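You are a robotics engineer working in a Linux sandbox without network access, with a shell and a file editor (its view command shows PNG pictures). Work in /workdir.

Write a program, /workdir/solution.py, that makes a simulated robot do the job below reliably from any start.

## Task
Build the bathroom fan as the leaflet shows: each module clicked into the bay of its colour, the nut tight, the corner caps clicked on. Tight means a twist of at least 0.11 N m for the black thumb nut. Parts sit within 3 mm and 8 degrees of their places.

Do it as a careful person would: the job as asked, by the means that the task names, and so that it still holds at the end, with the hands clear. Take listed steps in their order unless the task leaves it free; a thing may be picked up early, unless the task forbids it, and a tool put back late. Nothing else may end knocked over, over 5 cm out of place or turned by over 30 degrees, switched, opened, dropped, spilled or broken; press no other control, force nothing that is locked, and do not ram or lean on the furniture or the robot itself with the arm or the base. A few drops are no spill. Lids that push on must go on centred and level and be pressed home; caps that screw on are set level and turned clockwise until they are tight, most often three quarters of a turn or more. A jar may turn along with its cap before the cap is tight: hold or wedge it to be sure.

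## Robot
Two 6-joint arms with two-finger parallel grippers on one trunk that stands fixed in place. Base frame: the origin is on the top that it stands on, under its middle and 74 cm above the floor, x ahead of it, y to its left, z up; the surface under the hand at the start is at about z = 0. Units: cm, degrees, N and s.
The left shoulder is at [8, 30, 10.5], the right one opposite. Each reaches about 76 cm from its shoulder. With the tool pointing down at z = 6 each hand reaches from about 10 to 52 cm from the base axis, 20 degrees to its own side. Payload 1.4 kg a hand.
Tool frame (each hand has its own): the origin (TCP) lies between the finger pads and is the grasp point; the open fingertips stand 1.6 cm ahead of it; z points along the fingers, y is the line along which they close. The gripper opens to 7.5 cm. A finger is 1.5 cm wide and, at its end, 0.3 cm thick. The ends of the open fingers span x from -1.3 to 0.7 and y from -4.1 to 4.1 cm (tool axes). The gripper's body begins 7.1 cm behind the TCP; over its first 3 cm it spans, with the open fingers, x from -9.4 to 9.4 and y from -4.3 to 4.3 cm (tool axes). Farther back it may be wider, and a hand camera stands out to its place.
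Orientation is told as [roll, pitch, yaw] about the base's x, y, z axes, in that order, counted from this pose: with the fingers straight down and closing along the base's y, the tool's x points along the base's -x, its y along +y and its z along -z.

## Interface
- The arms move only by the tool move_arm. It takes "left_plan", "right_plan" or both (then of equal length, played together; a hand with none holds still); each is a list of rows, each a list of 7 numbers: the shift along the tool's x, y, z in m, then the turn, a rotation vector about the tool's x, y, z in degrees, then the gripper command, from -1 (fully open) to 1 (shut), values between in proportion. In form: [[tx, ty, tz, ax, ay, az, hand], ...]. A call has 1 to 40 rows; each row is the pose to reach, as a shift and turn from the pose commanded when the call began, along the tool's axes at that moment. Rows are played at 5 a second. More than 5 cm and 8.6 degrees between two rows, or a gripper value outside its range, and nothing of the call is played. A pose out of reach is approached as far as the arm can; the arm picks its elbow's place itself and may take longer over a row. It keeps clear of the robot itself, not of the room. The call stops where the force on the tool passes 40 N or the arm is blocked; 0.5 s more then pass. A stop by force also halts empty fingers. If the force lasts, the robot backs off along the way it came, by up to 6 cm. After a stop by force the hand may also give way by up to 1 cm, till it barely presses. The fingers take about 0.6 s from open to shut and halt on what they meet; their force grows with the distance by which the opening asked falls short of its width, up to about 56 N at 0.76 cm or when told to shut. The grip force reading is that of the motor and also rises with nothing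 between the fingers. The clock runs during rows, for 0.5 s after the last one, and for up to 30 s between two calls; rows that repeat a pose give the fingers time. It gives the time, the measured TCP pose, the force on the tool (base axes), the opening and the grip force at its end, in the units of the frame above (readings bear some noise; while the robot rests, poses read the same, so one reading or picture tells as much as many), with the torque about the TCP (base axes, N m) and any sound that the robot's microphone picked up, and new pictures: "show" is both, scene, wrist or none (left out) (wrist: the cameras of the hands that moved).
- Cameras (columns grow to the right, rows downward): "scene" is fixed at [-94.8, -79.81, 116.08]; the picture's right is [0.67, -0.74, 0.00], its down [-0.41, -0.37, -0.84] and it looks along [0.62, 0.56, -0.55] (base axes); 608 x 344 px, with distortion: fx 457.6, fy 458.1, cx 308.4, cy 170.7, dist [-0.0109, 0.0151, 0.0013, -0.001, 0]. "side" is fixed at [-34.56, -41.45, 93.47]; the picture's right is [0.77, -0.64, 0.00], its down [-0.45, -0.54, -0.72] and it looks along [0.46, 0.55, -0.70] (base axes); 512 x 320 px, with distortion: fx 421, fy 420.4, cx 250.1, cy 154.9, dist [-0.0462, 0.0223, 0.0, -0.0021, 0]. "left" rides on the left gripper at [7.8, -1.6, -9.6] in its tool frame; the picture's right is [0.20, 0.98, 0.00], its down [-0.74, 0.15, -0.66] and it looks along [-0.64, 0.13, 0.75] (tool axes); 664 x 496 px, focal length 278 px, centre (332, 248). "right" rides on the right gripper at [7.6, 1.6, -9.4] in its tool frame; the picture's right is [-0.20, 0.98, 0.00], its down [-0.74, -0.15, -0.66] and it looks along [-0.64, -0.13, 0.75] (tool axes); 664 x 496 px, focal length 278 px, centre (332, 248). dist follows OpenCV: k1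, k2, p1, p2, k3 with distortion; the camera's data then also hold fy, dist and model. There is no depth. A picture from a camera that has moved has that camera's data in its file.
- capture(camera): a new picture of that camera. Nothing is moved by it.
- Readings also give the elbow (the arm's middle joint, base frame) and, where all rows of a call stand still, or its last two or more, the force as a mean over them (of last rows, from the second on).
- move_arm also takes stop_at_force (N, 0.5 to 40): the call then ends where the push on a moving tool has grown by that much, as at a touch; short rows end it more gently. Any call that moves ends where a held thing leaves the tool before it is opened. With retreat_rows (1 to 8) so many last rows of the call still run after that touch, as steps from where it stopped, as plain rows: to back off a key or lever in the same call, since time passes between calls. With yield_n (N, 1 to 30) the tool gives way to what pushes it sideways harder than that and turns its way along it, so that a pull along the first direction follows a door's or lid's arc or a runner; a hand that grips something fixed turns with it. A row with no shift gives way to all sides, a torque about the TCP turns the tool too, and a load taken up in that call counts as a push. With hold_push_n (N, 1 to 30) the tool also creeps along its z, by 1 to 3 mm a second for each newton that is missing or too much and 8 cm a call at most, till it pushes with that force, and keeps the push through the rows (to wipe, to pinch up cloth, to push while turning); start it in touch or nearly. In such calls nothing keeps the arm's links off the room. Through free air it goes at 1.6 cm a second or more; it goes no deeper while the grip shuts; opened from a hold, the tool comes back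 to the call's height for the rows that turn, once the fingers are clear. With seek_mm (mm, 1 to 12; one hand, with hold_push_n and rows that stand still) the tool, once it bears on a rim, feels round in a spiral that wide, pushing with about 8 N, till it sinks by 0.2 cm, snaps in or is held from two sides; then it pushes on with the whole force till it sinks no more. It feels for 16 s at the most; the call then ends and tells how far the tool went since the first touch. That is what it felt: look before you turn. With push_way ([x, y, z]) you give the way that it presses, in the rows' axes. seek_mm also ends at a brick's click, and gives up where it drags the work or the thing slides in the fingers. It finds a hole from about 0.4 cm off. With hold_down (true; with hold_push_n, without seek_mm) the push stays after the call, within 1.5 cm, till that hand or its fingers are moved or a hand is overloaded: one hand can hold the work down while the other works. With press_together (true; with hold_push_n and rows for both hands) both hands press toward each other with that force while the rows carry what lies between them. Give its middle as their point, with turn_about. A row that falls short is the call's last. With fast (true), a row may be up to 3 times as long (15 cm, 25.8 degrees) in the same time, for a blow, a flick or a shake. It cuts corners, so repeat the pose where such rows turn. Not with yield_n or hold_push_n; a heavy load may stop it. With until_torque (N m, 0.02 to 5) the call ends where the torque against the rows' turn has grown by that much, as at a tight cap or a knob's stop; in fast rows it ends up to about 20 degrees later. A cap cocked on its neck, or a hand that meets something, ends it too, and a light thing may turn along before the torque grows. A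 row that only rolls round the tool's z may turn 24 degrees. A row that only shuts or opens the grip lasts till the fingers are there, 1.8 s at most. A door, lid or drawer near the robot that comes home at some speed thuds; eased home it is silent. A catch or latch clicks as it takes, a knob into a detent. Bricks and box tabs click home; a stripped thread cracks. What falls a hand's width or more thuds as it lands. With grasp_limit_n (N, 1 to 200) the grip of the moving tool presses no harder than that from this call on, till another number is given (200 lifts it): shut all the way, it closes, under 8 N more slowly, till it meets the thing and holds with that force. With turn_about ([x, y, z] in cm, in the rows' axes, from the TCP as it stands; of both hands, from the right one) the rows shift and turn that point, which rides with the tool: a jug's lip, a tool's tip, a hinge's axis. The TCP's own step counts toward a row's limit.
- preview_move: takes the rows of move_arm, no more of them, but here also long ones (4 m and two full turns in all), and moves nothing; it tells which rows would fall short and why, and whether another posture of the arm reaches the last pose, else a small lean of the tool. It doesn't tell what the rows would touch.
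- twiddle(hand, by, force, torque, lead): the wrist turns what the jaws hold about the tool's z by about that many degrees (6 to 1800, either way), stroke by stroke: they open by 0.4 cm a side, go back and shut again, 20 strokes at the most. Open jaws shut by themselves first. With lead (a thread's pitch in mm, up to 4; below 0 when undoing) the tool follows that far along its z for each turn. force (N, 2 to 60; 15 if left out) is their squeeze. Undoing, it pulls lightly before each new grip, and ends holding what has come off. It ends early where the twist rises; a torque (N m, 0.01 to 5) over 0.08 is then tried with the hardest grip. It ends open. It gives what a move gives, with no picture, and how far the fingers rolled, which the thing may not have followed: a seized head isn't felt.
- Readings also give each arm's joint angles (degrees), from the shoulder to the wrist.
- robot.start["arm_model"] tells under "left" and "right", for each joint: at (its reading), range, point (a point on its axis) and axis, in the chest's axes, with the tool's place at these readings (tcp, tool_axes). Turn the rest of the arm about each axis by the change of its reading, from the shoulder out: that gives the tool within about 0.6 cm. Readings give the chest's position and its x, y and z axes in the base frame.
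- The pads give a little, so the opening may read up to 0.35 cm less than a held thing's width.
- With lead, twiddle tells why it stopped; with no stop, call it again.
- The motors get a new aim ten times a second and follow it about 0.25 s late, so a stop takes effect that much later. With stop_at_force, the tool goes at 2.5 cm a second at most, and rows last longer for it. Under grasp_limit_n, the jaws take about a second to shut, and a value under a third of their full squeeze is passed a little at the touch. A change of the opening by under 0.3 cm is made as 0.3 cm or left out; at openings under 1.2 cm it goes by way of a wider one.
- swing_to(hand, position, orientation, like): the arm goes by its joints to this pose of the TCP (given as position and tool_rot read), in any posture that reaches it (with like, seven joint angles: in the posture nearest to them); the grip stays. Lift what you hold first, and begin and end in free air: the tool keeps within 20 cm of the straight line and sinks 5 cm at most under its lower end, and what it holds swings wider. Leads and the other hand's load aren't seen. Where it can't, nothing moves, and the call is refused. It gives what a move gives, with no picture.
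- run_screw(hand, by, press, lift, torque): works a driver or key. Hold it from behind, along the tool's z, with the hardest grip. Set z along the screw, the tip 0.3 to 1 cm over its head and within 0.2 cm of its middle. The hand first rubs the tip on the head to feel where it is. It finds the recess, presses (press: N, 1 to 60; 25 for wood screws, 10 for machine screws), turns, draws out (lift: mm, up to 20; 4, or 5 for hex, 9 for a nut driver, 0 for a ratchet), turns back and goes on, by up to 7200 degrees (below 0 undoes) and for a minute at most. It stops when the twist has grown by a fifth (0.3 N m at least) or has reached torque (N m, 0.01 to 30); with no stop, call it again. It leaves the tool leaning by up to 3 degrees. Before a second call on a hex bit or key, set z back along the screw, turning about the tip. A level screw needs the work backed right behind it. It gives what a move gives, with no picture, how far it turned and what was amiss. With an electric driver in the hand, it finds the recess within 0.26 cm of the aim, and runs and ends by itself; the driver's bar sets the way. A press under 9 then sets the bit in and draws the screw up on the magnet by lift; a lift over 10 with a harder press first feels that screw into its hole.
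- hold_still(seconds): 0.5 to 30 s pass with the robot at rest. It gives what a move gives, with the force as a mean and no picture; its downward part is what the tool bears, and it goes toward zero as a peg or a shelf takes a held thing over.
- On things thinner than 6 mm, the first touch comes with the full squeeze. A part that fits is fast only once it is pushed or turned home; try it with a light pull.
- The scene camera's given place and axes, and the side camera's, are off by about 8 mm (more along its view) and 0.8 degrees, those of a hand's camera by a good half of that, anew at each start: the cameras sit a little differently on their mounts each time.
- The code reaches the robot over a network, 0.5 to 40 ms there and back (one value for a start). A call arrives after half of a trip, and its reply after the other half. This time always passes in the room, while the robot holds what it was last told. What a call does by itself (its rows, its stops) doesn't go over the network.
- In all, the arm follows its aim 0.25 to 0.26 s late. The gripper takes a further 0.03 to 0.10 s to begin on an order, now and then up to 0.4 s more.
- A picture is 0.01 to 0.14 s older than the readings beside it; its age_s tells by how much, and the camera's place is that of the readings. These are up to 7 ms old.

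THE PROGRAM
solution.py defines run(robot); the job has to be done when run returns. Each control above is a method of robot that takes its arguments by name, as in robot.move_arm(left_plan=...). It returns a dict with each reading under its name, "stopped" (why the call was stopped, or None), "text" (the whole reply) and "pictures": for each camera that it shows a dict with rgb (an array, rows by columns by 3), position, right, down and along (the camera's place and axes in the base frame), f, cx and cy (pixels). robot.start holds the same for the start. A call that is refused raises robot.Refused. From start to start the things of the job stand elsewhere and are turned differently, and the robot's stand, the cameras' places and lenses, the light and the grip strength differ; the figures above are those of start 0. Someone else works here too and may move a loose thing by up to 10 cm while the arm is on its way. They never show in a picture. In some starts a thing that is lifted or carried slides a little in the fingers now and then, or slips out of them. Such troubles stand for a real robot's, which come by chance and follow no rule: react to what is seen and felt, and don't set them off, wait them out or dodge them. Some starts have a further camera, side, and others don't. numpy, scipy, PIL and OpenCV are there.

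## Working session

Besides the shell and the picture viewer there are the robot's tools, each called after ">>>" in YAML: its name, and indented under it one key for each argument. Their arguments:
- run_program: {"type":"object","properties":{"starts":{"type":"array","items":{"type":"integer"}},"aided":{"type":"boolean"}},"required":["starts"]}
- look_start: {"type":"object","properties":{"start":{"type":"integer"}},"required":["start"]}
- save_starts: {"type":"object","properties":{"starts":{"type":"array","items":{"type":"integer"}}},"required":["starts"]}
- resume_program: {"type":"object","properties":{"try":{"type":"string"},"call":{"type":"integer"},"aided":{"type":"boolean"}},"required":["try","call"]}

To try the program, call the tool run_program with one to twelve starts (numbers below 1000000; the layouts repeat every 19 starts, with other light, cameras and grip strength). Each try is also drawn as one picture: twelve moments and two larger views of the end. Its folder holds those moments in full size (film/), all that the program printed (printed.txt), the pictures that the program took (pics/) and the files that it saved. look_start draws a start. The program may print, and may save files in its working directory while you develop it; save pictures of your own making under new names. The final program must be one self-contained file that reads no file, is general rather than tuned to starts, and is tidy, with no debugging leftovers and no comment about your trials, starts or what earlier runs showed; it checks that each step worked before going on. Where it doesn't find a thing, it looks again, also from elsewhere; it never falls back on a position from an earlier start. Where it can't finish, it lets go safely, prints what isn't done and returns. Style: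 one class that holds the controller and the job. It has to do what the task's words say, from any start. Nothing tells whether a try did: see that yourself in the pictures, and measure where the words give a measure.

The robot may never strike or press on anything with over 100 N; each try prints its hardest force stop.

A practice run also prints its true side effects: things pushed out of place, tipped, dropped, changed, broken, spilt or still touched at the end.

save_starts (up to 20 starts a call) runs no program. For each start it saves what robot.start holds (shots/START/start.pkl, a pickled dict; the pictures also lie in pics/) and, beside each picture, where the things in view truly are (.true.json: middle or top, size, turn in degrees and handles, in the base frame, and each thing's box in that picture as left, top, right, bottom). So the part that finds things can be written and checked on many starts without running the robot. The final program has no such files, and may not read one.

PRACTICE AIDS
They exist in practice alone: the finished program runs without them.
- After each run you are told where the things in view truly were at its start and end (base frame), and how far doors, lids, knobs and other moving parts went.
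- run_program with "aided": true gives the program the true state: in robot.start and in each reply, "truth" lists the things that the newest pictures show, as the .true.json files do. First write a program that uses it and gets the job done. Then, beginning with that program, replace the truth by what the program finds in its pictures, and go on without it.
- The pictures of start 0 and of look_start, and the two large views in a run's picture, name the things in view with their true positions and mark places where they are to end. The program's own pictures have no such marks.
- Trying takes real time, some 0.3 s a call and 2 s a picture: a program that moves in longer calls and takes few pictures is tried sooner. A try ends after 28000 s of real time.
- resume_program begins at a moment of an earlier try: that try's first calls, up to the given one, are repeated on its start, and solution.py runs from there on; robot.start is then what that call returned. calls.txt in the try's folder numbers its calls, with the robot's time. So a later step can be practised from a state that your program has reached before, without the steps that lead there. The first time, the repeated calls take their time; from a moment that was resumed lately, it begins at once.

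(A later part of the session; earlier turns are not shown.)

```bash
cd /workdir; cat src/b_arm.py
```

```text
    # ------------------------------------------------------------------ the arms' geometry

    def describe_arm(self, name, number):
        start = self.robot.start
        model, chest = start["arm_model"][name], np.array(start["chest position"])
        side = 1 if name == "left" else -1
        signs = np.array([-side, 1, 1, 1, side, side])
        limits = (np.delete(model["range"], 2, 0) - np.array([0, 0, 0, 0, 90, 0])[:, None]) * signs[:, None]
        arm = Record(name=name, side=side, limits=np.sort(limits, 1), grip=-1.0, load=None,
                     base=shift(*(chest + [*model["point"][0][:2], 0]).round(1)), trim=np.zeros(6),
                     unknowns=slice(3 + number * len(ARM_DOUBT), 3 + (number + 1) * len(ARM_DOUBT)),
                     fingers=[], table_tint=None, known=False)
        picture = start["pictures"][name]
        arm.mount = np.linalg.inv(self.read_pose(arm, start)) @ self.stated_camera(picture)
        self.take_readings(arm, start)
        arm.command = arm.home = arm.parked = arm.posture
        arm.lookouts = self.lookouts(arm)
        return arm

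    @staticmethod
    def stated_camera(picture):
        pose = shift(*picture["position"])
        axes = np.transpose([picture["right"], picture["down"], picture["along"]])
        pose[:3, :3] = Rotation.from_matrix(axes).as_matrix()
        return pose

    @staticmethod
    def read_pose(arm, reply):
        roll, pitch, yaw = reply[arm.name + "_tool_rot"]
        return (shift(*reply[arm.name + "_position"]) @ turn("z", yaw) @ turn("y", pitch) @ turn("x", roll)
                @ FINGERS_DOWN)

    def take_readings(self, arm, reply):
        arm.posture = self.joints_for(np.linalg.inv(arm.base) @ self.read_pose(arm, reply))
        arm.width = reply[arm.name + "_width"]
        for sound in re.findall("snap|click|pop", reply["text"].partition("heard:")[2]):
            self.clicked = sound != "pop"

    @staticmethod
    def chain(base, angles):
        """The frames of the six joints and of the tool."""
        a = np.moveaxis(angles, -1, 0)
        frames = [base @ turn("z", a[0])]
        for step in (shift(x=2.0) @ turn("y", a[1]), shift(z=UPPER_ARM) @ turn("y", a[2]),
                     shift(FOREARM[0], 0, FOREARM[1]) @ turn("y", a[3] - 180),
                     shift(z=-WRIST) @ turn("x", a[4]), turn("z", a[5]), FINGERS_DOWN @ shift(*TOOL)):
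            frames.append(frames[-1] @ step)
        return frames

    @staticmethod
    def joints_for(pose):
        """The joint angles for tool poses told from the arm's base; NaN beyond its reach."""
        wrist = pose[..., :3, 3] - pose[..., :3, :3] @ TOOL
        bearing = np.degrees(np.arctan2(wrist[..., 1], wrist[..., 0]))
        rest = turn("z", -bearing) @ pose @ FINGERS_DOWN
        pitch = np.arctan2(rest[..., 0, 2], rest[..., 2, 2])
        out = np.hypot(wrist[..., 0], wrist[..., 1]) - 2.0 + WRIST * np.sin(pitch)
        up = wrist[..., 2] + WRIST * np.cos(pitch)
        forearm = np.hypot(*FOREARM)
        cosine = (out ** 2 + up ** 2 - UPPER_ARM ** 2 - forearm ** 2) / (2 * UPPER_ARM * forearm)
        bend = np.arccos(np.where(np.abs(cosine) < 1, cosine, np.nan))
        shoulder = np.arctan2(out, up) - np.arctan2(forearm * np.sin(bend), UPPER_ARM + forearm * cosine)
        elbow = bend + np.arctan2(-FOREARM[0], FOREARM[1])
        others = [shoulder, elbow, pitch + np.pi - shoulder - elbow, np.arcsin(np.clip(-rest[..., 1, 2], -1, 1)),
                  np.arctan2(rest[..., 1, 0], rest[..., 1, 1])]
        return np.stack([bearing, *np.degrees(others)], -1)

    @staticmethod
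    def levers(posture):
        """How far the weight hangs out from shoulder, elbow and wrist, counted from a middling posture."""
        shoulder, elbow, wrist = np.moveaxis(np.radians(np.cumsum(posture[..., 1:4], -1)), -1, 0)
        hand, forearm = np.sin(wrist), np.sin(elbow - 0.24) - 1
        return np.stack([np.sin(shoulder) + 0.7 * forearm + 0.2 * hand, forearm + 0.3 * hand, hand], -1)

    def true_base(self, arm):
        return twisted(arm.base, np.r_[self.estimate[arm.unknowns][:5], 0])

    def joint_errors(self, arm, posture):
        known = self.estimate[arm.unknowns]
        errors = np.zeros_like(posture) + known[5:11]
        errors[..., 1:4] += known[11:14] * self.levers(posture)
        return errors

    def frames(self, arm, posture):
        """Where the joints and the tool truly are at these readings."""
        return self.chain(self.true_base(arm), posture + self.joint_errors(arm, posture))

    def tool(self, arm, posture=None):
        return self.frames(arm, arm.posture if posture is None else posture)[-1]

    def true_mount(self, arm):
        return twisted(arm.mount, self.estimate[arm.unknowns][14:])

    def posture_for(self, arm, pose):
        angles = self.joints_for(np.linalg.inv(self.true_base(arm)) @ pose)
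        return angles - self.joint_errors(arm, angles - self.joint_errors(arm, angles))

    @staticmethod
    def leeway(arm, posture):
        """The least angle by which a joint stays off its end."""
        spare = np.minimum(posture - arm.limits[:, 0], arm.limits[:, 1] - posture).min(-1)
        return np.nan_to_num(spare, nan=-90.0)

    def jacobian(self, arm, posture, point):
        frames = self.frames(arm, posture)[:6]
        axes = [frame[:3, k] for frame, k in zip(frames, (2, 1, 1, 1, 0, 2))]
        return hinge_twists(axes, np.array([frame[:3, 3] for frame in frames]), point)

    def bearing(self, arm, point):
        return np.degrees(np.arctan2(point[1] - arm.base[1, 3], point[0] - arm.base[0, 3]))

    def other(self, arm):
        return self.arms[self.arms[0] is arm]

    # ------------------------------------------------------------------ moving

    def play(self, arm, postures, look=False):
        """Sends the arm through the postures, one a row, and gives the last reply."""
        postures = np.vstack([self.in_rows(arm, leg, 4.8) for leg in zip([arm.command, *postures], postures)])
        while len(postures):
            rows = np.linalg.inv(self.chain(arm.base, arm.command)[-1]) @ self.chain(arm.base, postures[:40])[-1]
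            spins = Rotation.from_matrix(rows[:, :3, :3]).as_rotvec(degrees=True)
            count = max(1, int(np.cumprod(np.linalg.norm(spins, axis=1) < 100).sum()))
            plan = np.c_[rows[:, :3, 3] / 100, spins, np.full(len(rows), arm.grip)][:count]
            last = count == len(postures)
            reply = self.robot.move_arm(**{arm.name + "_plan": plan.tolist()},
                                        show="wrist" if look and last else "none")
            self.take_readings(arm, reply)
            arm.command, postures = postures[count - 1], postures[count:]
            if reply["stopped"] or "out of reach" in reply["text"]:
                self.realign(arm, reply)
                break
        reply["halted"] = bool(reply["stopped"]) or "out of reach" in reply["text"]
        return reply

    def realign(self, arm, reply):
        """Makes the commanded pose known again, as the pose that the arm is in."""
        arm.command = arm.posture
        if "commanded pose is now the measured" not in reply["text"]:
            try:
                self.take_readings(arm, self.robot.swing_to(
                    hand=arm.name, position=reply[arm.name + "_position"],
                    orientation=reply[arm.name + "_tool_rot"], like=reply[arm.name + "_joint angles"]))
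            except self.robot.Refused:
                pass

    def in_rows(self, arm, path, stride=4.0):
        """The path through these postures cut into rows of at most that stride (one, or one for each leg)."""
        path = np.array(path)
        poses = self.chain(arm.base, path)[-1]
        far = np.linalg.norm(np.diff(poses[:, :3, 3], axis=0), axis=1)
        spin = np.degrees(Rotation.from_matrix(poses[1:, :3, :3] @ np.swapaxes(poses[:-1, :3, :3], 1, 2)).magnitude())
        swing = np.abs(np.diff(path, axis=0)).max(1)
        time = np.r_[0, np.cumsum(np.max([far, spin * 0.58, swing * 0.45], 0) / stride + 1e-6)]
        marks = np.linspace(0, time[-1], int(np.ceil(time[-1])) + 1)[1:]
        return list(np.stack([np.interp(marks, time, joint) for joint in path.T], 1))

    def straight(self, arm, start, end):
        """Postures along the straight line between two postures' tool poses."""
        first = self.tool(arm, start)
        twist = twist_between(first, self.tool(arm, end))
        path = self.posture_for(arm, np.array([twisted(first, twist * k) for k in np.linspace(0, 1, 9)]))
        path = np.where(np.isnan(path), np.linspace(start, end, 9), path)
        return self.within_limits(arm, path)

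    @staticmethod
    def within_limits(arm, postures):
        return np.clip(postures, arm.limits[:, 0] + 2.2, arm.limits[:, 1] - 2.2)

    def quiver(self, arm, posture, point):
        """A small rocking about a point that stirs every joint, and so frees it of its friction."""
        jacobian = self.jacobian(arm, posture, point)
        options = np.array([(1, *signs) for signs in itertools.product((1, -1), repeat=5)]) * [.8, 1, 1, 1, 1, 1]
        best = options[np.argmin(np.linalg.norm(options @ jacobian[:3].T, axis=1))]
        return best - np.linalg.pinv(jacobian[:3]) @ jacobian[:3] @ best

    def glide(self, arm, pose, stride=1.5, rocks=0, look=False):
        """Takes the tool straight to a pose; with rocks, it dies down there so that friction leaves no error."""
        goal = self.posture_for(arm, pose)
        if self.leeway(arm, goal) < -3:
            raise self.Setback("a pose is out of reach")
        goal = self.within_limits(arm, goal + arm.trim)
        rows = self.in_rows(arm, [arm.command, *self.straight(arm, arm.command, goal)], stride)
        quiver = self.quiver(arm, goal, pose[:3, 3] + pose[:3, 2])
        rows += [goal + quiver * 1.4 * (1 - k / rocks) * (-1) ** k for k in range(rocks)] + [goal]
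        reply = self.play(arm, self.within_limits(arm, np.array(rows)), look)
        if rocks and not reply["halted"]:
            lag = goal - arm.posture
            if np.abs(lag).max() < 1.2:
                arm.trim += 0.5 * (lag - arm.trim)
        return reply

    def set_opening(self, arm, width):
        arm.grip = float(np.clip(1 - 2 * width / FULL_OPENING, -1, 1))
        return self.play(arm, [arm.command] * 2)

    # ------------------------------------------------------------------ keeping clear

    def obstacles(self, without=()):
        """Rows of (x, y, heading, half x, half y, radius, top) for all that is known to stand on the table."""
        rows = MAST + [(*self.true_base(arm)[:2, 3], 0, *size) for arm in self.arms for size in ((3.6, 10, 0, 0.3), (0, 0, 3.8, 5))]
        for thing in self.parts + [self.housing]:
            if thing.pose is not None and not any(thing is other for other in without):
                for x, y, *size, top in BLOCKS[thing.kind]:
                    centre = thing.pose @ [x, y, top, 1]
                    rows.append((*centre[:2], heading(thing.pose), *size, centre[2]))
        return np.array(rows)

    @staticmethod
    def block_distance(blocks, points):
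        x, y, angle, half_x, half_y, radius, top = blocks.T.astype(np.float32)
        points = points.astype(np.float32)
        dx, dy = points[..., :1] - x, points[..., 1:2] - y
        cos, sin = np.cos(np.radians(angle)), np.sin(np.radians(angle))
        u, v = np.abs(dx * cos + dy * sin) - half_x, np.abs(dy * cos - dx * sin) - half_y
        beside = np.hypot(np.maximum(u, 0), np.maximum(v, 0)) + np.minimum(np.maximum(u, v), 0) - radius
        above = points[..., 2:] - top
        outside = np.hypot(np.maximum(beside, 0), np.maximum(above, 0))
        return (outside + np.minimum(np.maximum(beside, above), 0)).min(-1)

    @staticmethod
    def balls_on(frames, balls):
        """Where balls are that ride on these frames."""
        return np.concatenate([carried(frames[int(ball[0])], ball[None, 1:4]) for ball in balls], -2)

    @staticmethod
    def ball_distance(centres, sizes, points):
        return (np.linalg.norm(points[..., None, :] - centres[..., None, :, :], axis=-1) - sizes).min(-1)

    @staticmethod
    def hand_balls(arm, width):
        """Balls that cover the fingers and then the rest of the hand; the camera's is the last."""
        finger = FINGER_BALLS + [0, width / 2, 0, 0]
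        return np.vstack([finger, finger * [1, -1, 1, 1], HAND_BALLS, np.r_[arm.mount[:3, 3] - 1.1 * arm.mount[:3, 2], CAMERA_SIZE]])

    def elbow_room(self, arm, postures, width):
        """For each posture, how far it is from where the robot would hold the arm back from itself."""
        partner, hand = self.other(arm), self.hand_balls(arm, width)
        frames, partner_frames = self.chain(arm.base, postures), self.chain(partner.base, partner.parked)
        centres = np.concatenate([carried(frames[-1], hand[:, :3]), self.balls_on(frames, LINK_BALLS[5:])], 1)
        sizes = np.r_[hand[:, 3] - np.r_[[0] * 2 * len(FINGER_BALLS), [0.4] * len(HAND_BALLS), 1.5], LINK_BALLS[5:, 4] - 0.2]
        standing = np.vstack(
            [FOOT_BALLS, np.c_[self.balls_on(partner_frames, ROOT_BALLS), ROOT_BALLS[:, 4]],
             np.c_[self.balls_on(partner_frames, LINK_BALLS[4:]), LINK_BALLS[4:, 4] + 2],
             np.c_[carried(partner_frames[-1], np.array([[-4.4, 0, -11], [-1, 0, -3.5], [7, 0, -10]])), [8.5, 8.5, 6.5]]]
            + [BASE_BALLS + np.r_[each.base[:3, 3], 0] for each in self.arms])
        room = self.ball_distance(standing[:, :3], standing[:, 3], centres) - sizes
        own = self.ball_distance(self.balls_on(frames, ROOT_BALLS), ROOT_BALLS[:, 4], centres) - sizes
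        return np.minimum(room.min(1), np.delete(own, len(hand), 1).min(1))

    @staticmethod
    def load_points(kind):
        """Points on the outside of a held part."""
        points = np.vstack([block_corners(block) for block in BLOCKS[kind]])
        if kind == "grille":
            return np.vstack([points, np.stack(grid(span(8, 1.2), span(8, 1.2), [0.0]), 1)])
        return points[::3] if len(points) > 8 else points

    def clearance(self, arm, postures, width, without=(), load=None):
        """For each posture, the room that the fingers have, the rest of the arm, and all of it with its load.

        "wary" is the room left if the unexplored parts of the table were sheer walls.
        """
        frames, on_tool = self.frames(arm, postures), self.hand_balls(arm, width)
        held = np.zeros((0, 3)) if load is None else carried(load.pose, self.load_points(load.part.kind))
        centres = np.concatenate([carried(frames[-1], np.vstack([held, on_tool[:, :3]])), self.balls_on(frames, LINK_BALLS)], 1)
        sizes = np.r_[np.zeros(len(held)), on_tool[:, 3], LINK_BALLS[:, 4]]
        sheer, sloped = self.unexplored_distance(centres)
        room = np.minimum(self.block_distance(self.obstacles(without), centres), sloped)
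        if self.housing.pose is not None:
            in_well = WELL - np.linalg.norm(centres[..., :2] - self.housing.pose[:2, 3], axis=-1)
            inside = (in_well > 0) & (centres[..., 2] < PLATE + 1)
            room[inside] = np.hypot(in_well, np.maximum(centres[..., 2] - PLATE, 0))[inside]
        body = len(held) + 2 * len(FINGER_BALLS)
        off_all, own = np.minimum(room, centres[..., 2]) - sizes, self.elbow_room(arm, postures, width)
        return Record(fingers=(room - sizes)[:, len(held):body].min(1), body=off_all[:, body:].min(1), own=own,
                      all=np.minimum(off_all.min(1), own + 0.3), wary=(sheer - sizes).min(1))

    def in_plane(self, arm, out, up, least_tilt):
        """Shoulder, elbow and wrist angles for a TCP so far out and up, the hand tilted forward as need be."""
        tilts = np.asarray(least_tilt)[..., None] + np.arange(0, 75, 3)
        postures = self.joints_for(shift(np.asarray(out)[..., None], 0, np.asarray(up)[..., None] - arm.base[2, 3])
                                   @ turn("y", -tilts) @ FINGERS_DOWN)
        postures[np.abs(postures[..., 0]) > 1] = np.nan
        first = np.argmax(self.leeway(arm, postures) > 5, -1)
        return np.take_along_axis(postures, first[..., None, None], -2)[..., 0, 1:4]

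    def raised(self, arm, posture, height, reach):
        """A posture like that one with the hand at least so high and at most so far out."""
        out, _, up = self.chain(shift(z=arm.base[2, 3]), posture * [0, 1, 1, 1, 0, 0])[-1][:3, 3]
        bends = self.in_plane(arm, min(out, reach), max(up, height), (180 - posture[1:4].sum()) / 2)
        result = np.r_[posture[0], bends, posture[4:]]
        return result if self.leeway(arm, result) > 0 else posture

    def route(self, arm, goal):
        """The clearest of the short ways to a posture, in fine steps, and the room at each step."""
        start, best = arm.command, None
        width = max(arm.width, FULL_OPENING * (1 - arm.grip) / 2)
        without = [arm.load.part] if arm.load else []
        ways = [[]]
        for reach, height in itertools.product((99, 36, 26, 19), (8, 12, 16, 21, 27, 34)):
            first, last = (self.raised(arm, end, height, reach) for end in (start, goal))
            if reach == 99:
                ways.append([first, last])
            else:
                ways.append([self.raised(arm, start, height, 99), first, last, self.raised(arm, goal, height, 99)])
        for vias in ways:
            corners = [start, *vias, goal]
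            path = np.vstack([np.linspace(a, b, 2 + int(np.abs(b - a).max() / 1.8))
                              for a, b in zip(corners, corners[1:])])
            room = self.clearance(arm, path, width, without, arm.load)
            gone = np.r_[0, np.cumsum(np.abs(np.diff(path, axis=0)).max(1))]
            cost = gone[-1]
            for have, weight in ((room.all, 500), (room.wary, 12)):
                wanted = np.minimum(2.0, np.minimum(have[0] + 0.12 * gone, have[-1] + 0.12 * (gone[-1] - gone)))
                cost += weight * np.max(wanted - have)
            safe = room.all.min() > min(0.5, room.all[0] - 0.25, room.all[-1] - 0.25)
            if safe and (best is None or cost < best.cost):
                best = Record(cost=cost, path=path, room=room.all)
                if cost < gone[-1] + 20:
                    break
        return best

    def allowed(self, arm, postures):
        """Whether the robot's own check lets the arm through these postures."""
        postures = np.array(postures)[np.unique(np.linspace(0, len(postures) - 1, 40).round().astype(int))]
        rows = np.linalg.inv(self.chain(arm.base, arm.command)[-1]) @ self.chain(arm.base, postures)[-1]
        spins = Rotation.from_matrix(rows[:, :3, :3]).as_rotvec(degrees=True)
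        for last, spin in zip(spins, spins[1:]):
            if np.linalg.norm(spin - last) > 200:
                spin *= 1 - 360 / np.linalg.norm(spin)
        plan = np.c_[rows[:, :3, 3] / 100, spins, np.full(len(rows), arm.grip)]
        try:
            return "fall short" not in self.robot.preview_move(**{arm.name + "_plan": plan.tolist()})["text"]
        except self.robot.Refused:
            return True

    def travel(self, arm, goal, then=(), look=False):
        """Goes to a posture if a clear way leads there and on through the postures "then"; else gives None."""
        way = self.route(arm, goal)
        if way is None:
            return None
        rows = self.in_rows(arm, way.path, np.clip(0.6 + 0.8 * way.room[1:], 1.4, 4.0)) + [goal]
        if not self.allowed(arm, rows + list(then)):
            return None
        reply = self.play(arm, rows, look)
        if reply["halted"]:
            raise self.Setback("the arm was stopped on its way")
        return reply

    def tuck(self, arm):
        """Draws an arm up and in, and as far to its own side as the table is known to be clear."""
        postures = np.array([np.r_[arm.home[0] + arm.side * aside, self.in_plane(arm, out, 31.0, 0.0), 0, 0]
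                             for aside, out in ((90, 20.0), (60, 23.0), (45, 20.0), (30, 19.0), (15, 19.0), (0, 23.0))])
        clear = self.clearance(arm, postures, FULL_OPENING).wary > 2
        for posture in np.vstack([postures[clear], postures[-1:]]):
            if np.abs(posture - arm.command).max() < 1 or self.travel(arm, posture):
                break
        arm.parked = arm.command

    def engage(self, arm):
        """Makes room for an arm's work."""
        self.tuck(self.other(arm))
        self.worker = arm
```

```bash
cd /workdir; cat src/d_chart.py
```

```text
    # ------------------------------------------------------------------ charting the table

    def overhead(self, view, layers, height, step=1):
        """A picture, or layers made from it, as it falls on the map at that height; zero outside of it."""
        size = step * CELL
        to_world = np.array([[0, size, MAP_CORNER[0]], [size, 0, MAP_CORNER[1]], [0, 0, height], [0, 0, 1]])
        lens = np.array([[view.f, 0, view.centre[0]], [0, view.f, view.centre[1]], [0, 0, 1]])
        mapping = lens @ np.linalg.inv(view.camera)[:3] @ to_world
        rows, columns = np.indices([count // step for count in MAP_SHAPE], np.float32)
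        x, y, depth = np.float32(mapping[:, 0, None, None] * columns + mapping[:, 1, None, None] * rows
                                 + mapping[:, 2, None, None])
        x[depth < 1] = -1e4
        return cv2.remap(layers, x / np.maximum(depth, 1), y / np.maximum(depth, 1), cv2.INTER_LINEAR)

    def on_chart(self, layer, points):
        return self.sample(np.float32(layer), (points[..., :2] - MAP_CORNER)[..., ::-1])

    def past_hand(self, view):
        """Which pixels of a view don't show the hand or its load."""
        clear = np.ones(view.rgb.shape[:2], np.uint8)
        solids = self.hand_solids(view.width) if view.arm else []
        if view.arm and view.load:
            solids += [carried(view.load.pose, block_corners(block)) for block in BLOCKS[view.load.part.kind]]
        for corners in solids:
            outline = np.clip(self.pixels(view, carried(view.tool, corners)), -1e4, 1e4).astype(np.int32)
            cv2.fillConvexPoly(clear, cv2.convexHull(outline), 0)
        return cv2.erode(clear, disc(5)) > 0

    def find_table(self, view):
        """Notes in a view which pixels show bare table.

        These are smooth patches of its tint that join known table, or that reach in between known parts of it.
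        """
        view.tints = cv2.transform(np.log(cv2.GaussianBlur(view.rgb, (0, 0), 1.0) + 6), TINTS)
        view.clear = self.past_hand(view)
        slopes = np.dstack([cv2.Sobel(view.tints, -1, k, 1 - k, scale=1 / 8) * np.float32([1, 2, 3]) for k in (0, 1)])
        rows, columns = np.indices(view.clear.shape)
        rays = np.dstack([columns - view.centre[0], rows - view.centre[1], 0 * rows + view.f]) @ view.camera[:3, :3].T
        rays /= np.linalg.norm(rays, axis=2, keepdims=True)
        ground = view.camera[:3, 3] - rays * view.camera[2, 3] / np.minimum(rays[..., 2:], -0.35)
        smooth = view.clear & (np.linalg.norm(slopes, axis=2) < 0.045) & (rays[..., 2] < -0.35)
        known = self.on_chart(self.table, ground) > 0.9 if view.arm else np.linalg.norm(ground - [16, 0, 0], axis=2) < 24
        known &= smooth & (np.abs(view.tints[..., 1] - 0.19) < 0.11)
        tint = np.median(view.tints[known], 0) if known.sum() > 500 else None
        if view.arm:
            if known.sum() > 15000 or view.arm.table_tint is None:
                view.arm.table_tint = tint
            tint = view.arm.table_tint
        view.table, view.table_tint = np.zeros(smooth.shape, np.float32), tint
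        if tint is not None:
            bright, green, warm = np.moveaxis(view.tints - tint, 2, 0)
            alike = (smooth & (bright > -1.3) & (green + 0.25 * np.maximum(bright, 0) > -0.06) & (green < 0.2)
                     & (view.tints[..., 1] > 0.04) & (np.abs(warm) < 0.04 + np.maximum(green, 0)))
            _, patches = cv2.connectedComponents(cv2.morphologyEx(np.uint8(alike), cv2.MORPH_OPEN, disc(2)), connectivity=4)
            sizes, overlaps, greens = (np.bincount(patches.ravel(), layer.ravel()) for layer in (alike, known, view.tints[..., 1]))
            good = (overlaps > np.clip(0.25 * sizes, 60, 2500)) & (np.arange(len(sizes)) > 0)
            cells = np.argwhere(self.table | (self.overhead(view, np.float32(good[patches]), 0, 4) > 0.7))
            hull = np.zeros(self.table.shape, np.uint8)
            if len(cells):
                cv2.fillConvexPoly(hull, cv2.convexHull(np.int32(cells[:, ::-1])), 1)
            within = np.bincount(patches.ravel(), self.on_chart(cv2.erode(hull, disc(2)), ground).ravel())
            good[1:] |= ((sizes > view.f) & (greens > max(tint[1] - 0.025, 0.12) * sizes) & (within > 0.2 * sizes))[1:]
            view.table = np.float32(good[patches])

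    def chart(self, view=None):
        """Adds a view, and works out how far it is from each place to what may stand above each level."""
        if view is not None:
            self.find_table(view)
            self.surveys.append(Record(**{**vars(view), "rgb": None, "image": None, "tints": None, "spent": True}))
        blocked = np.ones((len(LEVELS),) + CHART.shape[:2], np.uint8)
        for survey in self.surveys:
            blur = self.vagueness(self.placed(survey).arm) if survey.arm else 0.015 * survey.camera[2, 3] + 1
            for k, level in enumerate(LEVELS):
                if level < survey.camera[2, 3] - 4:
                    blocked[k:] &= 1 - cv2.erode(np.uint8(self.overhead(survey, survey.table, level, 4) > 0.7), disc(blur))
        self.table = blocked[0] == 0
        blocked &= self.block_distance(self.obstacles(), np.dstack([CHART, 0 * self.table])) > 1.5
        for arm in self.arms:
            blocked[2:] &= np.linalg.norm(CHART - arm.base[:2, 3], axis=2) > 15
        self.margins = []
        for layer, least in zip(blocked, (0, 1.5, 3.5, 3.5)):
            layer = cv2.morphologyEx(layer, cv2.MORPH_OPEN, disc(least))
            outside, inside = (cv2.distanceTransform(mask, cv2.DIST_L2, 5) for mask in (1 - layer, layer))
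            self.margins.append(np.where(layer, 0.5 - inside, outside - 0.5))

    def unexplored_distance(self, points):
        """How far points are from the unexplored parts, taken as sheer walls and as slopes like the leaflet's."""
        beside = [self.on_chart(margin, points) for margin in self.margins]
        height = points[..., 2]
        sheer = np.min([np.where((aside > 0) & (height > top), np.hypot(aside, height - top), np.maximum(aside, height - top))
                        for aside, top in zip(beside[1:], LEVELS[2:] + (np.inf,))], 0)
        return sheer, np.max([sheer, height - TALLEST, (height + 1.4 * beside[2]) / 1.72], 0)
```

```bash
cd /workdir; cat src/e_find.py
```

```text
    # ------------------------------------------------------------------ choosing views

    def lookouts(self, arm, count=24000):
        """A wide choice of postures to take pictures from."""
        low, high = [-140, 14, 7, -12, -25, -110], [140, 54, 36, 35, 25, 110]
        bearing, out, up, tilt, lean, roll = np.random.default_rng(0).uniform(low, high, (count, 6)).T
        bends = np.tile(self.in_plane(arm, *(values[:count // 24] for values in (out, up, tilt))), (24, 1))
        postures = np.c_[bearing, bends, lean, roll]
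        return postures[self.leeway(arm, postures) > 4]

    def in_free_view(self, arm, postures, points):
        """For each posture, which of the points the camera sees past the open hand, and from how far."""
        tool = self.tool(arm, postures)
        eye = (tool @ self.true_mount(arm))[:, None, :3, 3]
        rays = np.float32(points - eye) @ np.float32(tool[:, :3, :3])
        ahead, aside = (np.degrees(np.arctan2(sign * rays[..., k], rays[..., 2])) for k, sign in ((0, -1), (1, arm.side)))
        free = (ahead > 4) & (aside > -38) & (aside < 42) & ((ahead < 33) | (ahead < 50) & (np.abs(aside - 8) < 14))
        distance = np.linalg.norm(rays, axis=-1)
        return free & (eye[..., 2] - points[..., 2] > 0.55 * distance), distance

    def vagueness(self, arm):
        """How far the hand may be from where it is believed to be."""
        return 2.0 / (1 + sum(sighting.view.arm is arm for sighting in self.sightings))

    def safest(self, arm, postures):
        """Those of the postures, not looked from before, that keep clear of all, or else nearest to the known."""
        for survey in self.surveys:
            if survey.arm is arm and survey.spent:
                postures = postures[np.abs(postures - survey.posture).max(1) > 12]
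        if not len(postures):
            return postures
        room = self.clearance(arm, postures, FULL_OPENING)
        wary = np.where(room.all > 2 + self.vagueness(arm), room.wary, -np.inf)
        return postures[wary > min(1.5, max(np.sort(wary)[-12:][0], -12))]

    def view_from(self, arm, postures):
        """Takes a picture from the first of the postures that the arm can get to; None if there is none."""
        self.engage(arm)
        if arm.grip > -1:
            self.set_opening(arm, FULL_OPENING)
        for posture in postures[:8]:
            reply = self.travel(arm, posture, look=True)
            if reply is not None:
                return self.view_of(arm, reply)
        return None

    def facing(self, arm, point, nearest, farthest):
        """Safe postures from which the camera sees a point from so far, past what stands on the table."""
        free, distance = self.in_free_view(arm, arm.lookouts, point[None])
        postures = arm.lookouts[(free & (distance > nearest) & (distance < farthest))[:, 0]][:900]
        eyes = (self.tool(arm, postures) @ self.true_mount(arm))[:, None, :3, 3]
        lines = point + (eyes - point) * np.linspace(0.25, 0.9, 10)[:, None]
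        trunk = np.array([(*arm.base[:2, 3], 0, 0, 0, 4.6, 30.0)])
        return self.safest(arm, postures[self.block_distance(np.vstack([self.obstacles(), trunk]), lines).min(1) > 1.5])

    def arms_near(self, point):
        """The arms, the one that is handier for that point first."""
        return sorted(self.arms, key=lambda arm: max(np.linalg.norm(arm.base[:2, 3] - point[:2]), 42) - 6 * (arm is self.worker))

    def explore(self):
        """Takes the picture that shows most of what is still worth a look; None if nothing is."""
        from_table = cv2.distanceTransform(np.uint8(~self.table), cv2.DIST_L2, 3)
        worth = self.curiosity * np.where(self.table, 0.1, np.exp(-from_table / 8))
        if self.housing.pose is not None:
            worth *= np.exp(-np.linalg.norm(CHART - self.housing.pose[:2, 3], axis=2) / 40)
        points = np.dstack([CHART, 0 * worth])
        worth = cv2.blur(worth * (self.block_distance(self.obstacles(), points) > 0), (3, 3))[1::3, 1::3]
        points, worth = points[1::3, 1::3][worth > 1e-3], worth[worth > 1e-3]
        options = []
        for arm in self.arms:
            postures = self.safest(arm, arm.lookouts[len(self.surveys) % 7::7])
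            free, distance = self.in_free_view(arm, postures, points)
            gains = (free & (distance < 44)) @ worth * (1 if arm is self.worker else 0.25)
            gains /= 1 + np.abs(postures - arm.posture).max(1, initial=0) / 300
            options.append((gains.max(initial=0), arm, postures[np.argsort(-gains)]))
        for gain, arm, postures in sorted(options, key=lambda option: -option[0]):
            view = self.view_from(arm, postures) if gain > 0.03 else None
            if view:
                return view
        return None

    def take_in(self, view):
        """Charts what a view shows, and looks for the parts in it."""
        self.chart(view)
        free, distance = self.in_free_view(view.arm, view.posture[None], np.dstack([CHART, 0 * self.table]).reshape(-1, 3))
        near = (distance < 48).reshape(self.table.shape)
        self.curiosity[near & free.reshape(near.shape)] *= 0.3
        self.curiosity[near & (self.overhead(view, view.table, 0, 4) > 0.7)] *= 0.2
        if self.sightings:
            self.notice(view)

    # ------------------------------------------------------------------ finding the housing

    def spot_bays(self, view, heights=(-3.0, 0.0, 3.0)):
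        """The likeliest poses of the housing, judged by the colours of its bays."""
        found = []
        for height in heights:
            image = cv2.blur(self.overhead(view, view.rgb, PLATE + height, 2), (2, 2))
            colours = image / (cv2.dilate(image, np.ones((9, 9))) + 10)
            likeness = {name: np.maximum(1 - np.linalg.norm(colours - np.float32(colour), axis=2) / 0.5, 0)
                        * (0.3 if name == "black" else 1) * image.any(2) for name, colour in BAY_COLOURS.items()}
            for yaw in range(0, 360, 6):
                places = carried(turn("z", yaw), np.array([[*BAYS[name], 0] for name in likeness]))[:, :2]
                score = sum(np.roll(layer, -np.round(place / (2 * CELL)).astype(int), (0, 1))
                            for layer, place in zip(likeness.values(), places))
                best = np.array(np.unravel_index(np.argmax(score), score.shape))
                found.append((score.max(), shift(*(MAP_CORNER + (best - 0.5) * 2 * CELL), height) @ turn("z", yaw)))
        return sorted(found, key=lambda entry: -entry[0])[:3]

    def find_housing(self, views):
        """Goes to look where these views suggest the housing, then all over, till a hand's camera has it."""
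        hints = sorted((self.spot_bays(view, [0.0])[0] for view in views), key=lambda hint: -hint[0])
        places = [pose[:3, 3] + [0, 0, PLATE] for score, pose in hints[:2] if score > 0.9]
        for attempt in range(24):
            view = None
            if attempt < 2 * len(places):
                place = places[attempt // 2]
                arm = self.arms_near(place)[0]
                postures = self.facing(arm, place, 22, 36)
                view = self.view_from(arm, postures[np.argsort(np.abs(postures - arm.posture).max(1))])
            view = view or self.explore()
            if view is None:
                break
            self.measure_fingers(view)
            found = self.sight_housing(view)
            self.take_in(view)
            if found:
                return
        raise self.Stuck("the housing wasn't found")

    def learn_arm(self, arm, count=6):
        """Views the housing, once for all, from the postures that tell the most about the arm's errors."""
        for _ in range(0 if arm.known else count):
            self.engage(arm)
            postures, worth = self.facing(arm, self.housing.pose[:3, 3] + [0, 0, PLATE + 1], 14, 34)[:200], []
            for posture in postures:
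                view = self.placed(Record(arm=arm, posture=posture))
                noise = self.sensitivity(view, self.housing.pose[:3, 3])[1] + np.diag([0.03] * 3 + [0.15] * 3) ** 2
                doubt = self.doubt_about(view, self.housing, self.housing.pose)
                worth.append(np.linalg.slogdet(doubt + noise)[1] - np.linalg.slogdet(noise)[1]
                             - np.abs(posture - arm.posture).max() / 100)
            view = self.view_from(arm, postures[np.argsort(worth)[::-1]])
            if view is None:
                break
            self.measure_fingers(view)
            self.sight_housing(view)
            self.take_in(view)
        arm.known = True

    # ------------------------------------------------------------------ finding the parts

    def spot_parts(self, view, kinds):
        """Leads to loose parts: patches of a part's colours and size that have bare table around them."""
        if view.table_tint is None:
            return []
        bright, green, warm = np.moveaxis(view.tints - view.table_tint, 2, 0)
        plain = (green < -0.05) & (np.abs(warm) < 0.12)
        colours = {"blue": (warm < -0.25) & (green < 0.1), "green": (green > 0.2) & (np.abs(warm) < 0.15), "orange": warm > 0.25,
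                   "black": plain & (bright < -0.55), "grey": plain & (bright > -1.2), "white": plain & (bright > 0)}
        leads, eye, off_table = [], view.camera[:3, 3], view.clear & (view.table == 0)
        for kind in kinds:
            names, core, rim = LOOKS[kind]
            step, height = 1 + (core > 1.5), 0.55 * KINDS[kind].top
            alike = [colours[name] & off_table for name in names.split()]
            layers = self.overhead(view, np.float32(np.dstack([view.clear, np.any(alike, 0), alike[0], view.table])), height, step)
            inner, middle, outer = (cv2.filter2D(layers, -1, np.float32(disc(radius / CELL / step))) * (CELL * step) ** 2 / np.pi
                                    for radius in (core, rim, rim + 1))
            inner, ring = inner / np.maximum(inner[..., :1], 0.8 * core ** 2), (outer - middle) / np.maximum((outer - middle)[..., :1], 1.4 * rim)
            score = inner[..., 1] * np.minimum(middle[..., 2] / 0.3, 1) - ring[..., 1] - np.maximum(0.6 - ring[..., 3], 0) * (core < 5)
            score = cv2.GaussianBlur(score, (0, 0), 0.3 * core / CELL / step)
            for cell in np.argwhere((score > 0.3) & (score == cv2.dilate(score, disc(rim / CELL / step)))):
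                point = np.r_[MAP_CORNER + cell * CELL * step, height]
                sight_line = point + (eye - point) * np.linspace(0, 0.9, 40)[:, None]
                if np.linalg.norm(eye - point) < min(55, 2.6 * eye[2]) and self.block_distance(self.obstacles(), sight_line).min() > 0:
                    leads.append(Record(kind=kind, pose=shift(*point[:2]), score=score[tuple(cell)], visits=0, fitted=False))
        return sorted(leads, key=lambda lead: -lead.score)

    def sight_part(self, view, part, slack, yaws=(0,)):
        """Looks for a loose part within about so far of its pose, turned by these yaws; gives the fit or None."""
        slope, play = self.sensitivity(view, part.pose[:3, 3])
        doubt = np.diag(slope @ self.covariance @ slope.T + play)
        doubt = np.diag(np.r_[slack ** 2, slack ** 2, doubt[2:5], min(12 * slack, 12) ** 2])
        standing = shift(z=-part.pose[2, 3]) @ upright(part.pose)
        fits = [fit for fit in (self.match(view, part, standing @ turn("z", yaw), doubt) for yaw in yaws) if fit]
        fit = max(fits, key=lambda fit: fit.quality, default=None)
        if fit and part.kind == "motor" and len(yaws) > 1:
            fit = self.match(view, part, self.turned_to_lugs(view, fit.pose), doubt * np.diag([0.1, 0.1, 1, 1, 1, 0.1]))
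        return fit if fit and fit.quality > 0.6 else None

    def place_part(self, part, fit):
        relative = np.linalg.solve(fit.view.camera, fit.pose)
        self.calibrate(fit, part)
        part.pose = upright(self.placed(fit.view).camera @ relative)

    def missing(self, kind):
        return [part for part in self.parts if part.kind == kind and part.pose is None]

    def is_bare(self, view, pose):
        """Whether a view shows nothing but table around a place."""
        around = np.vstack([arc([0, 0, 0.7], radius, 10)[:, :3] for radius in (0.4, 0.8, 1 + self.vagueness(view.arm))])
        pixels = self.pixels(view, carried(pose, around))
        return self.in_frame(view, pixels).all() and self.sample(view.table, pixels).min() > 0.9

    def is_taken(self, pose):
        """Whether something known stands at a place."""
        return self.block_distance(self.obstacles(), pose[None, :3, 3])[0] < 0.3

    @staticmethod
    def is_sure(lead, fit):
        """Whether a fit is near, whole and good enough to take a lead for the part."""
        large, distance = KINDS[lead.kind].top > 2, np.linalg.norm(fit.pose[:3, 3] - fit.view.camera[:3, 3])
        needed = 0.67 if lead.kind == "motor" else 0.75 if large or distance < 27 else 0.83
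        return (distance < (42 if large else 36) and fit.quality > needed and (fit.share > 0.7 or fit.count > 100)
                and (lead.score > (0.35 if large else 0.55) or lead.visits > 0))

    def notice(self, view):
        """Forgets the parts whose places are bare, and follows up what looks like a missing one."""
        for part in self.parts:
            if part.pose is not None and not part.fitted and self.is_bare(view, part.pose):
                self.lose(part, part.pose)
        for lead in self.spot_parts(view, [kind for kind in KINDS if self.missing(kind)]):
            if not self.missing(lead.kind) or self.is_taken(lead.pose):
                continue
            fit = self.sight_part(view, lead, 0.9, np.arange(0, 360 / KINDS[lead.kind].folds, 90 if lead.kind == "motor" else 30))
            if fit is None:
                continue
            lead.pose = shift(*fit.pose[:2, 3])
            twins = [old for old in self.leads if old.kind == lead.kind and np.linalg.norm(old.pose - lead.pose) < 2]
            lead.visits = max((old.visits for old in twins), default=0)
            if self.is_sure(lead, fit):
                self.place_part(self.missing(lead.kind)[0], fit)
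            else:
                lead.score *= fit.quality
                self.leads = [old for old in self.leads if not any(old is twin for twin in twins)] + [lead]
        self.leads = [lead for lead in self.leads if not self.is_taken(lead.pose) and not self.is_bare(view, lead.pose)]

    def lose(self, part, last_pose):
        """Gives a part up as missing, and has the search begin around where it was."""
        part.pose = None
        self.curiosity += 0.2 + 30 * np.exp(-(np.linalg.norm(CHART - last_pose[:2, 3], axis=2) / 12) ** 2)

    def follow_lead(self, kinds, least):
        """Takes a close picture of the best lead to one of these kinds that scores so much; None if there is none."""
        for lead in sorted(self.leads, key=lambda lead: -lead.score / 2 ** lead.visits):
            if lead.kind in kinds and lead.score / 2 ** lead.visits > least:
                lead.visits += 1
                point = lead.pose[:3, 3] + [0, 0, 1]
                for arm in self.arms_near(point):
                    postures = self.facing(arm, point, *((22, 34) if lead.kind == "grille" else (14, 24)))
                    view = self.view_from(arm, postures[np.argsort(np.abs(postures - arm.posture).max(1))])
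                    if view:
                        return view
        return None

    def locate(self, parts, patience):
        """Looks around, in at most so many pictures, till these parts are found; tells whether they are."""
        for count in range(patience):
            kinds = {part.kind for part in parts if part.pose is None}
            view = kinds and (self.follow_lead(kinds, 0.15 if count % 3 == 2 else 0.35) or self.explore() or self.follow_lead(kinds, 0.04))
            if not view:
                break
            self.take_in(view)
        return all(part.pose is not None for part in parts)

    def insist_on(self, part):
        """Finds a part; if it isn't found at once, doubts all that was found before and searches the whole table anew."""
        if self.locate([part], 30):
            return
        self.curiosity, self.leads = self.curiosity + 1, []
        for survey in self.surveys:
            survey.spent = False
        for other in self.parts:
            if other.pose is not None and not other.fitted and other.kind not in ("motor", "impeller", "grille"):
                self.lose(other, other.pose)
        if not self.locate([part], 50):
            raise self.Stuck(f"the {part.kind} part wasn't found")
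```

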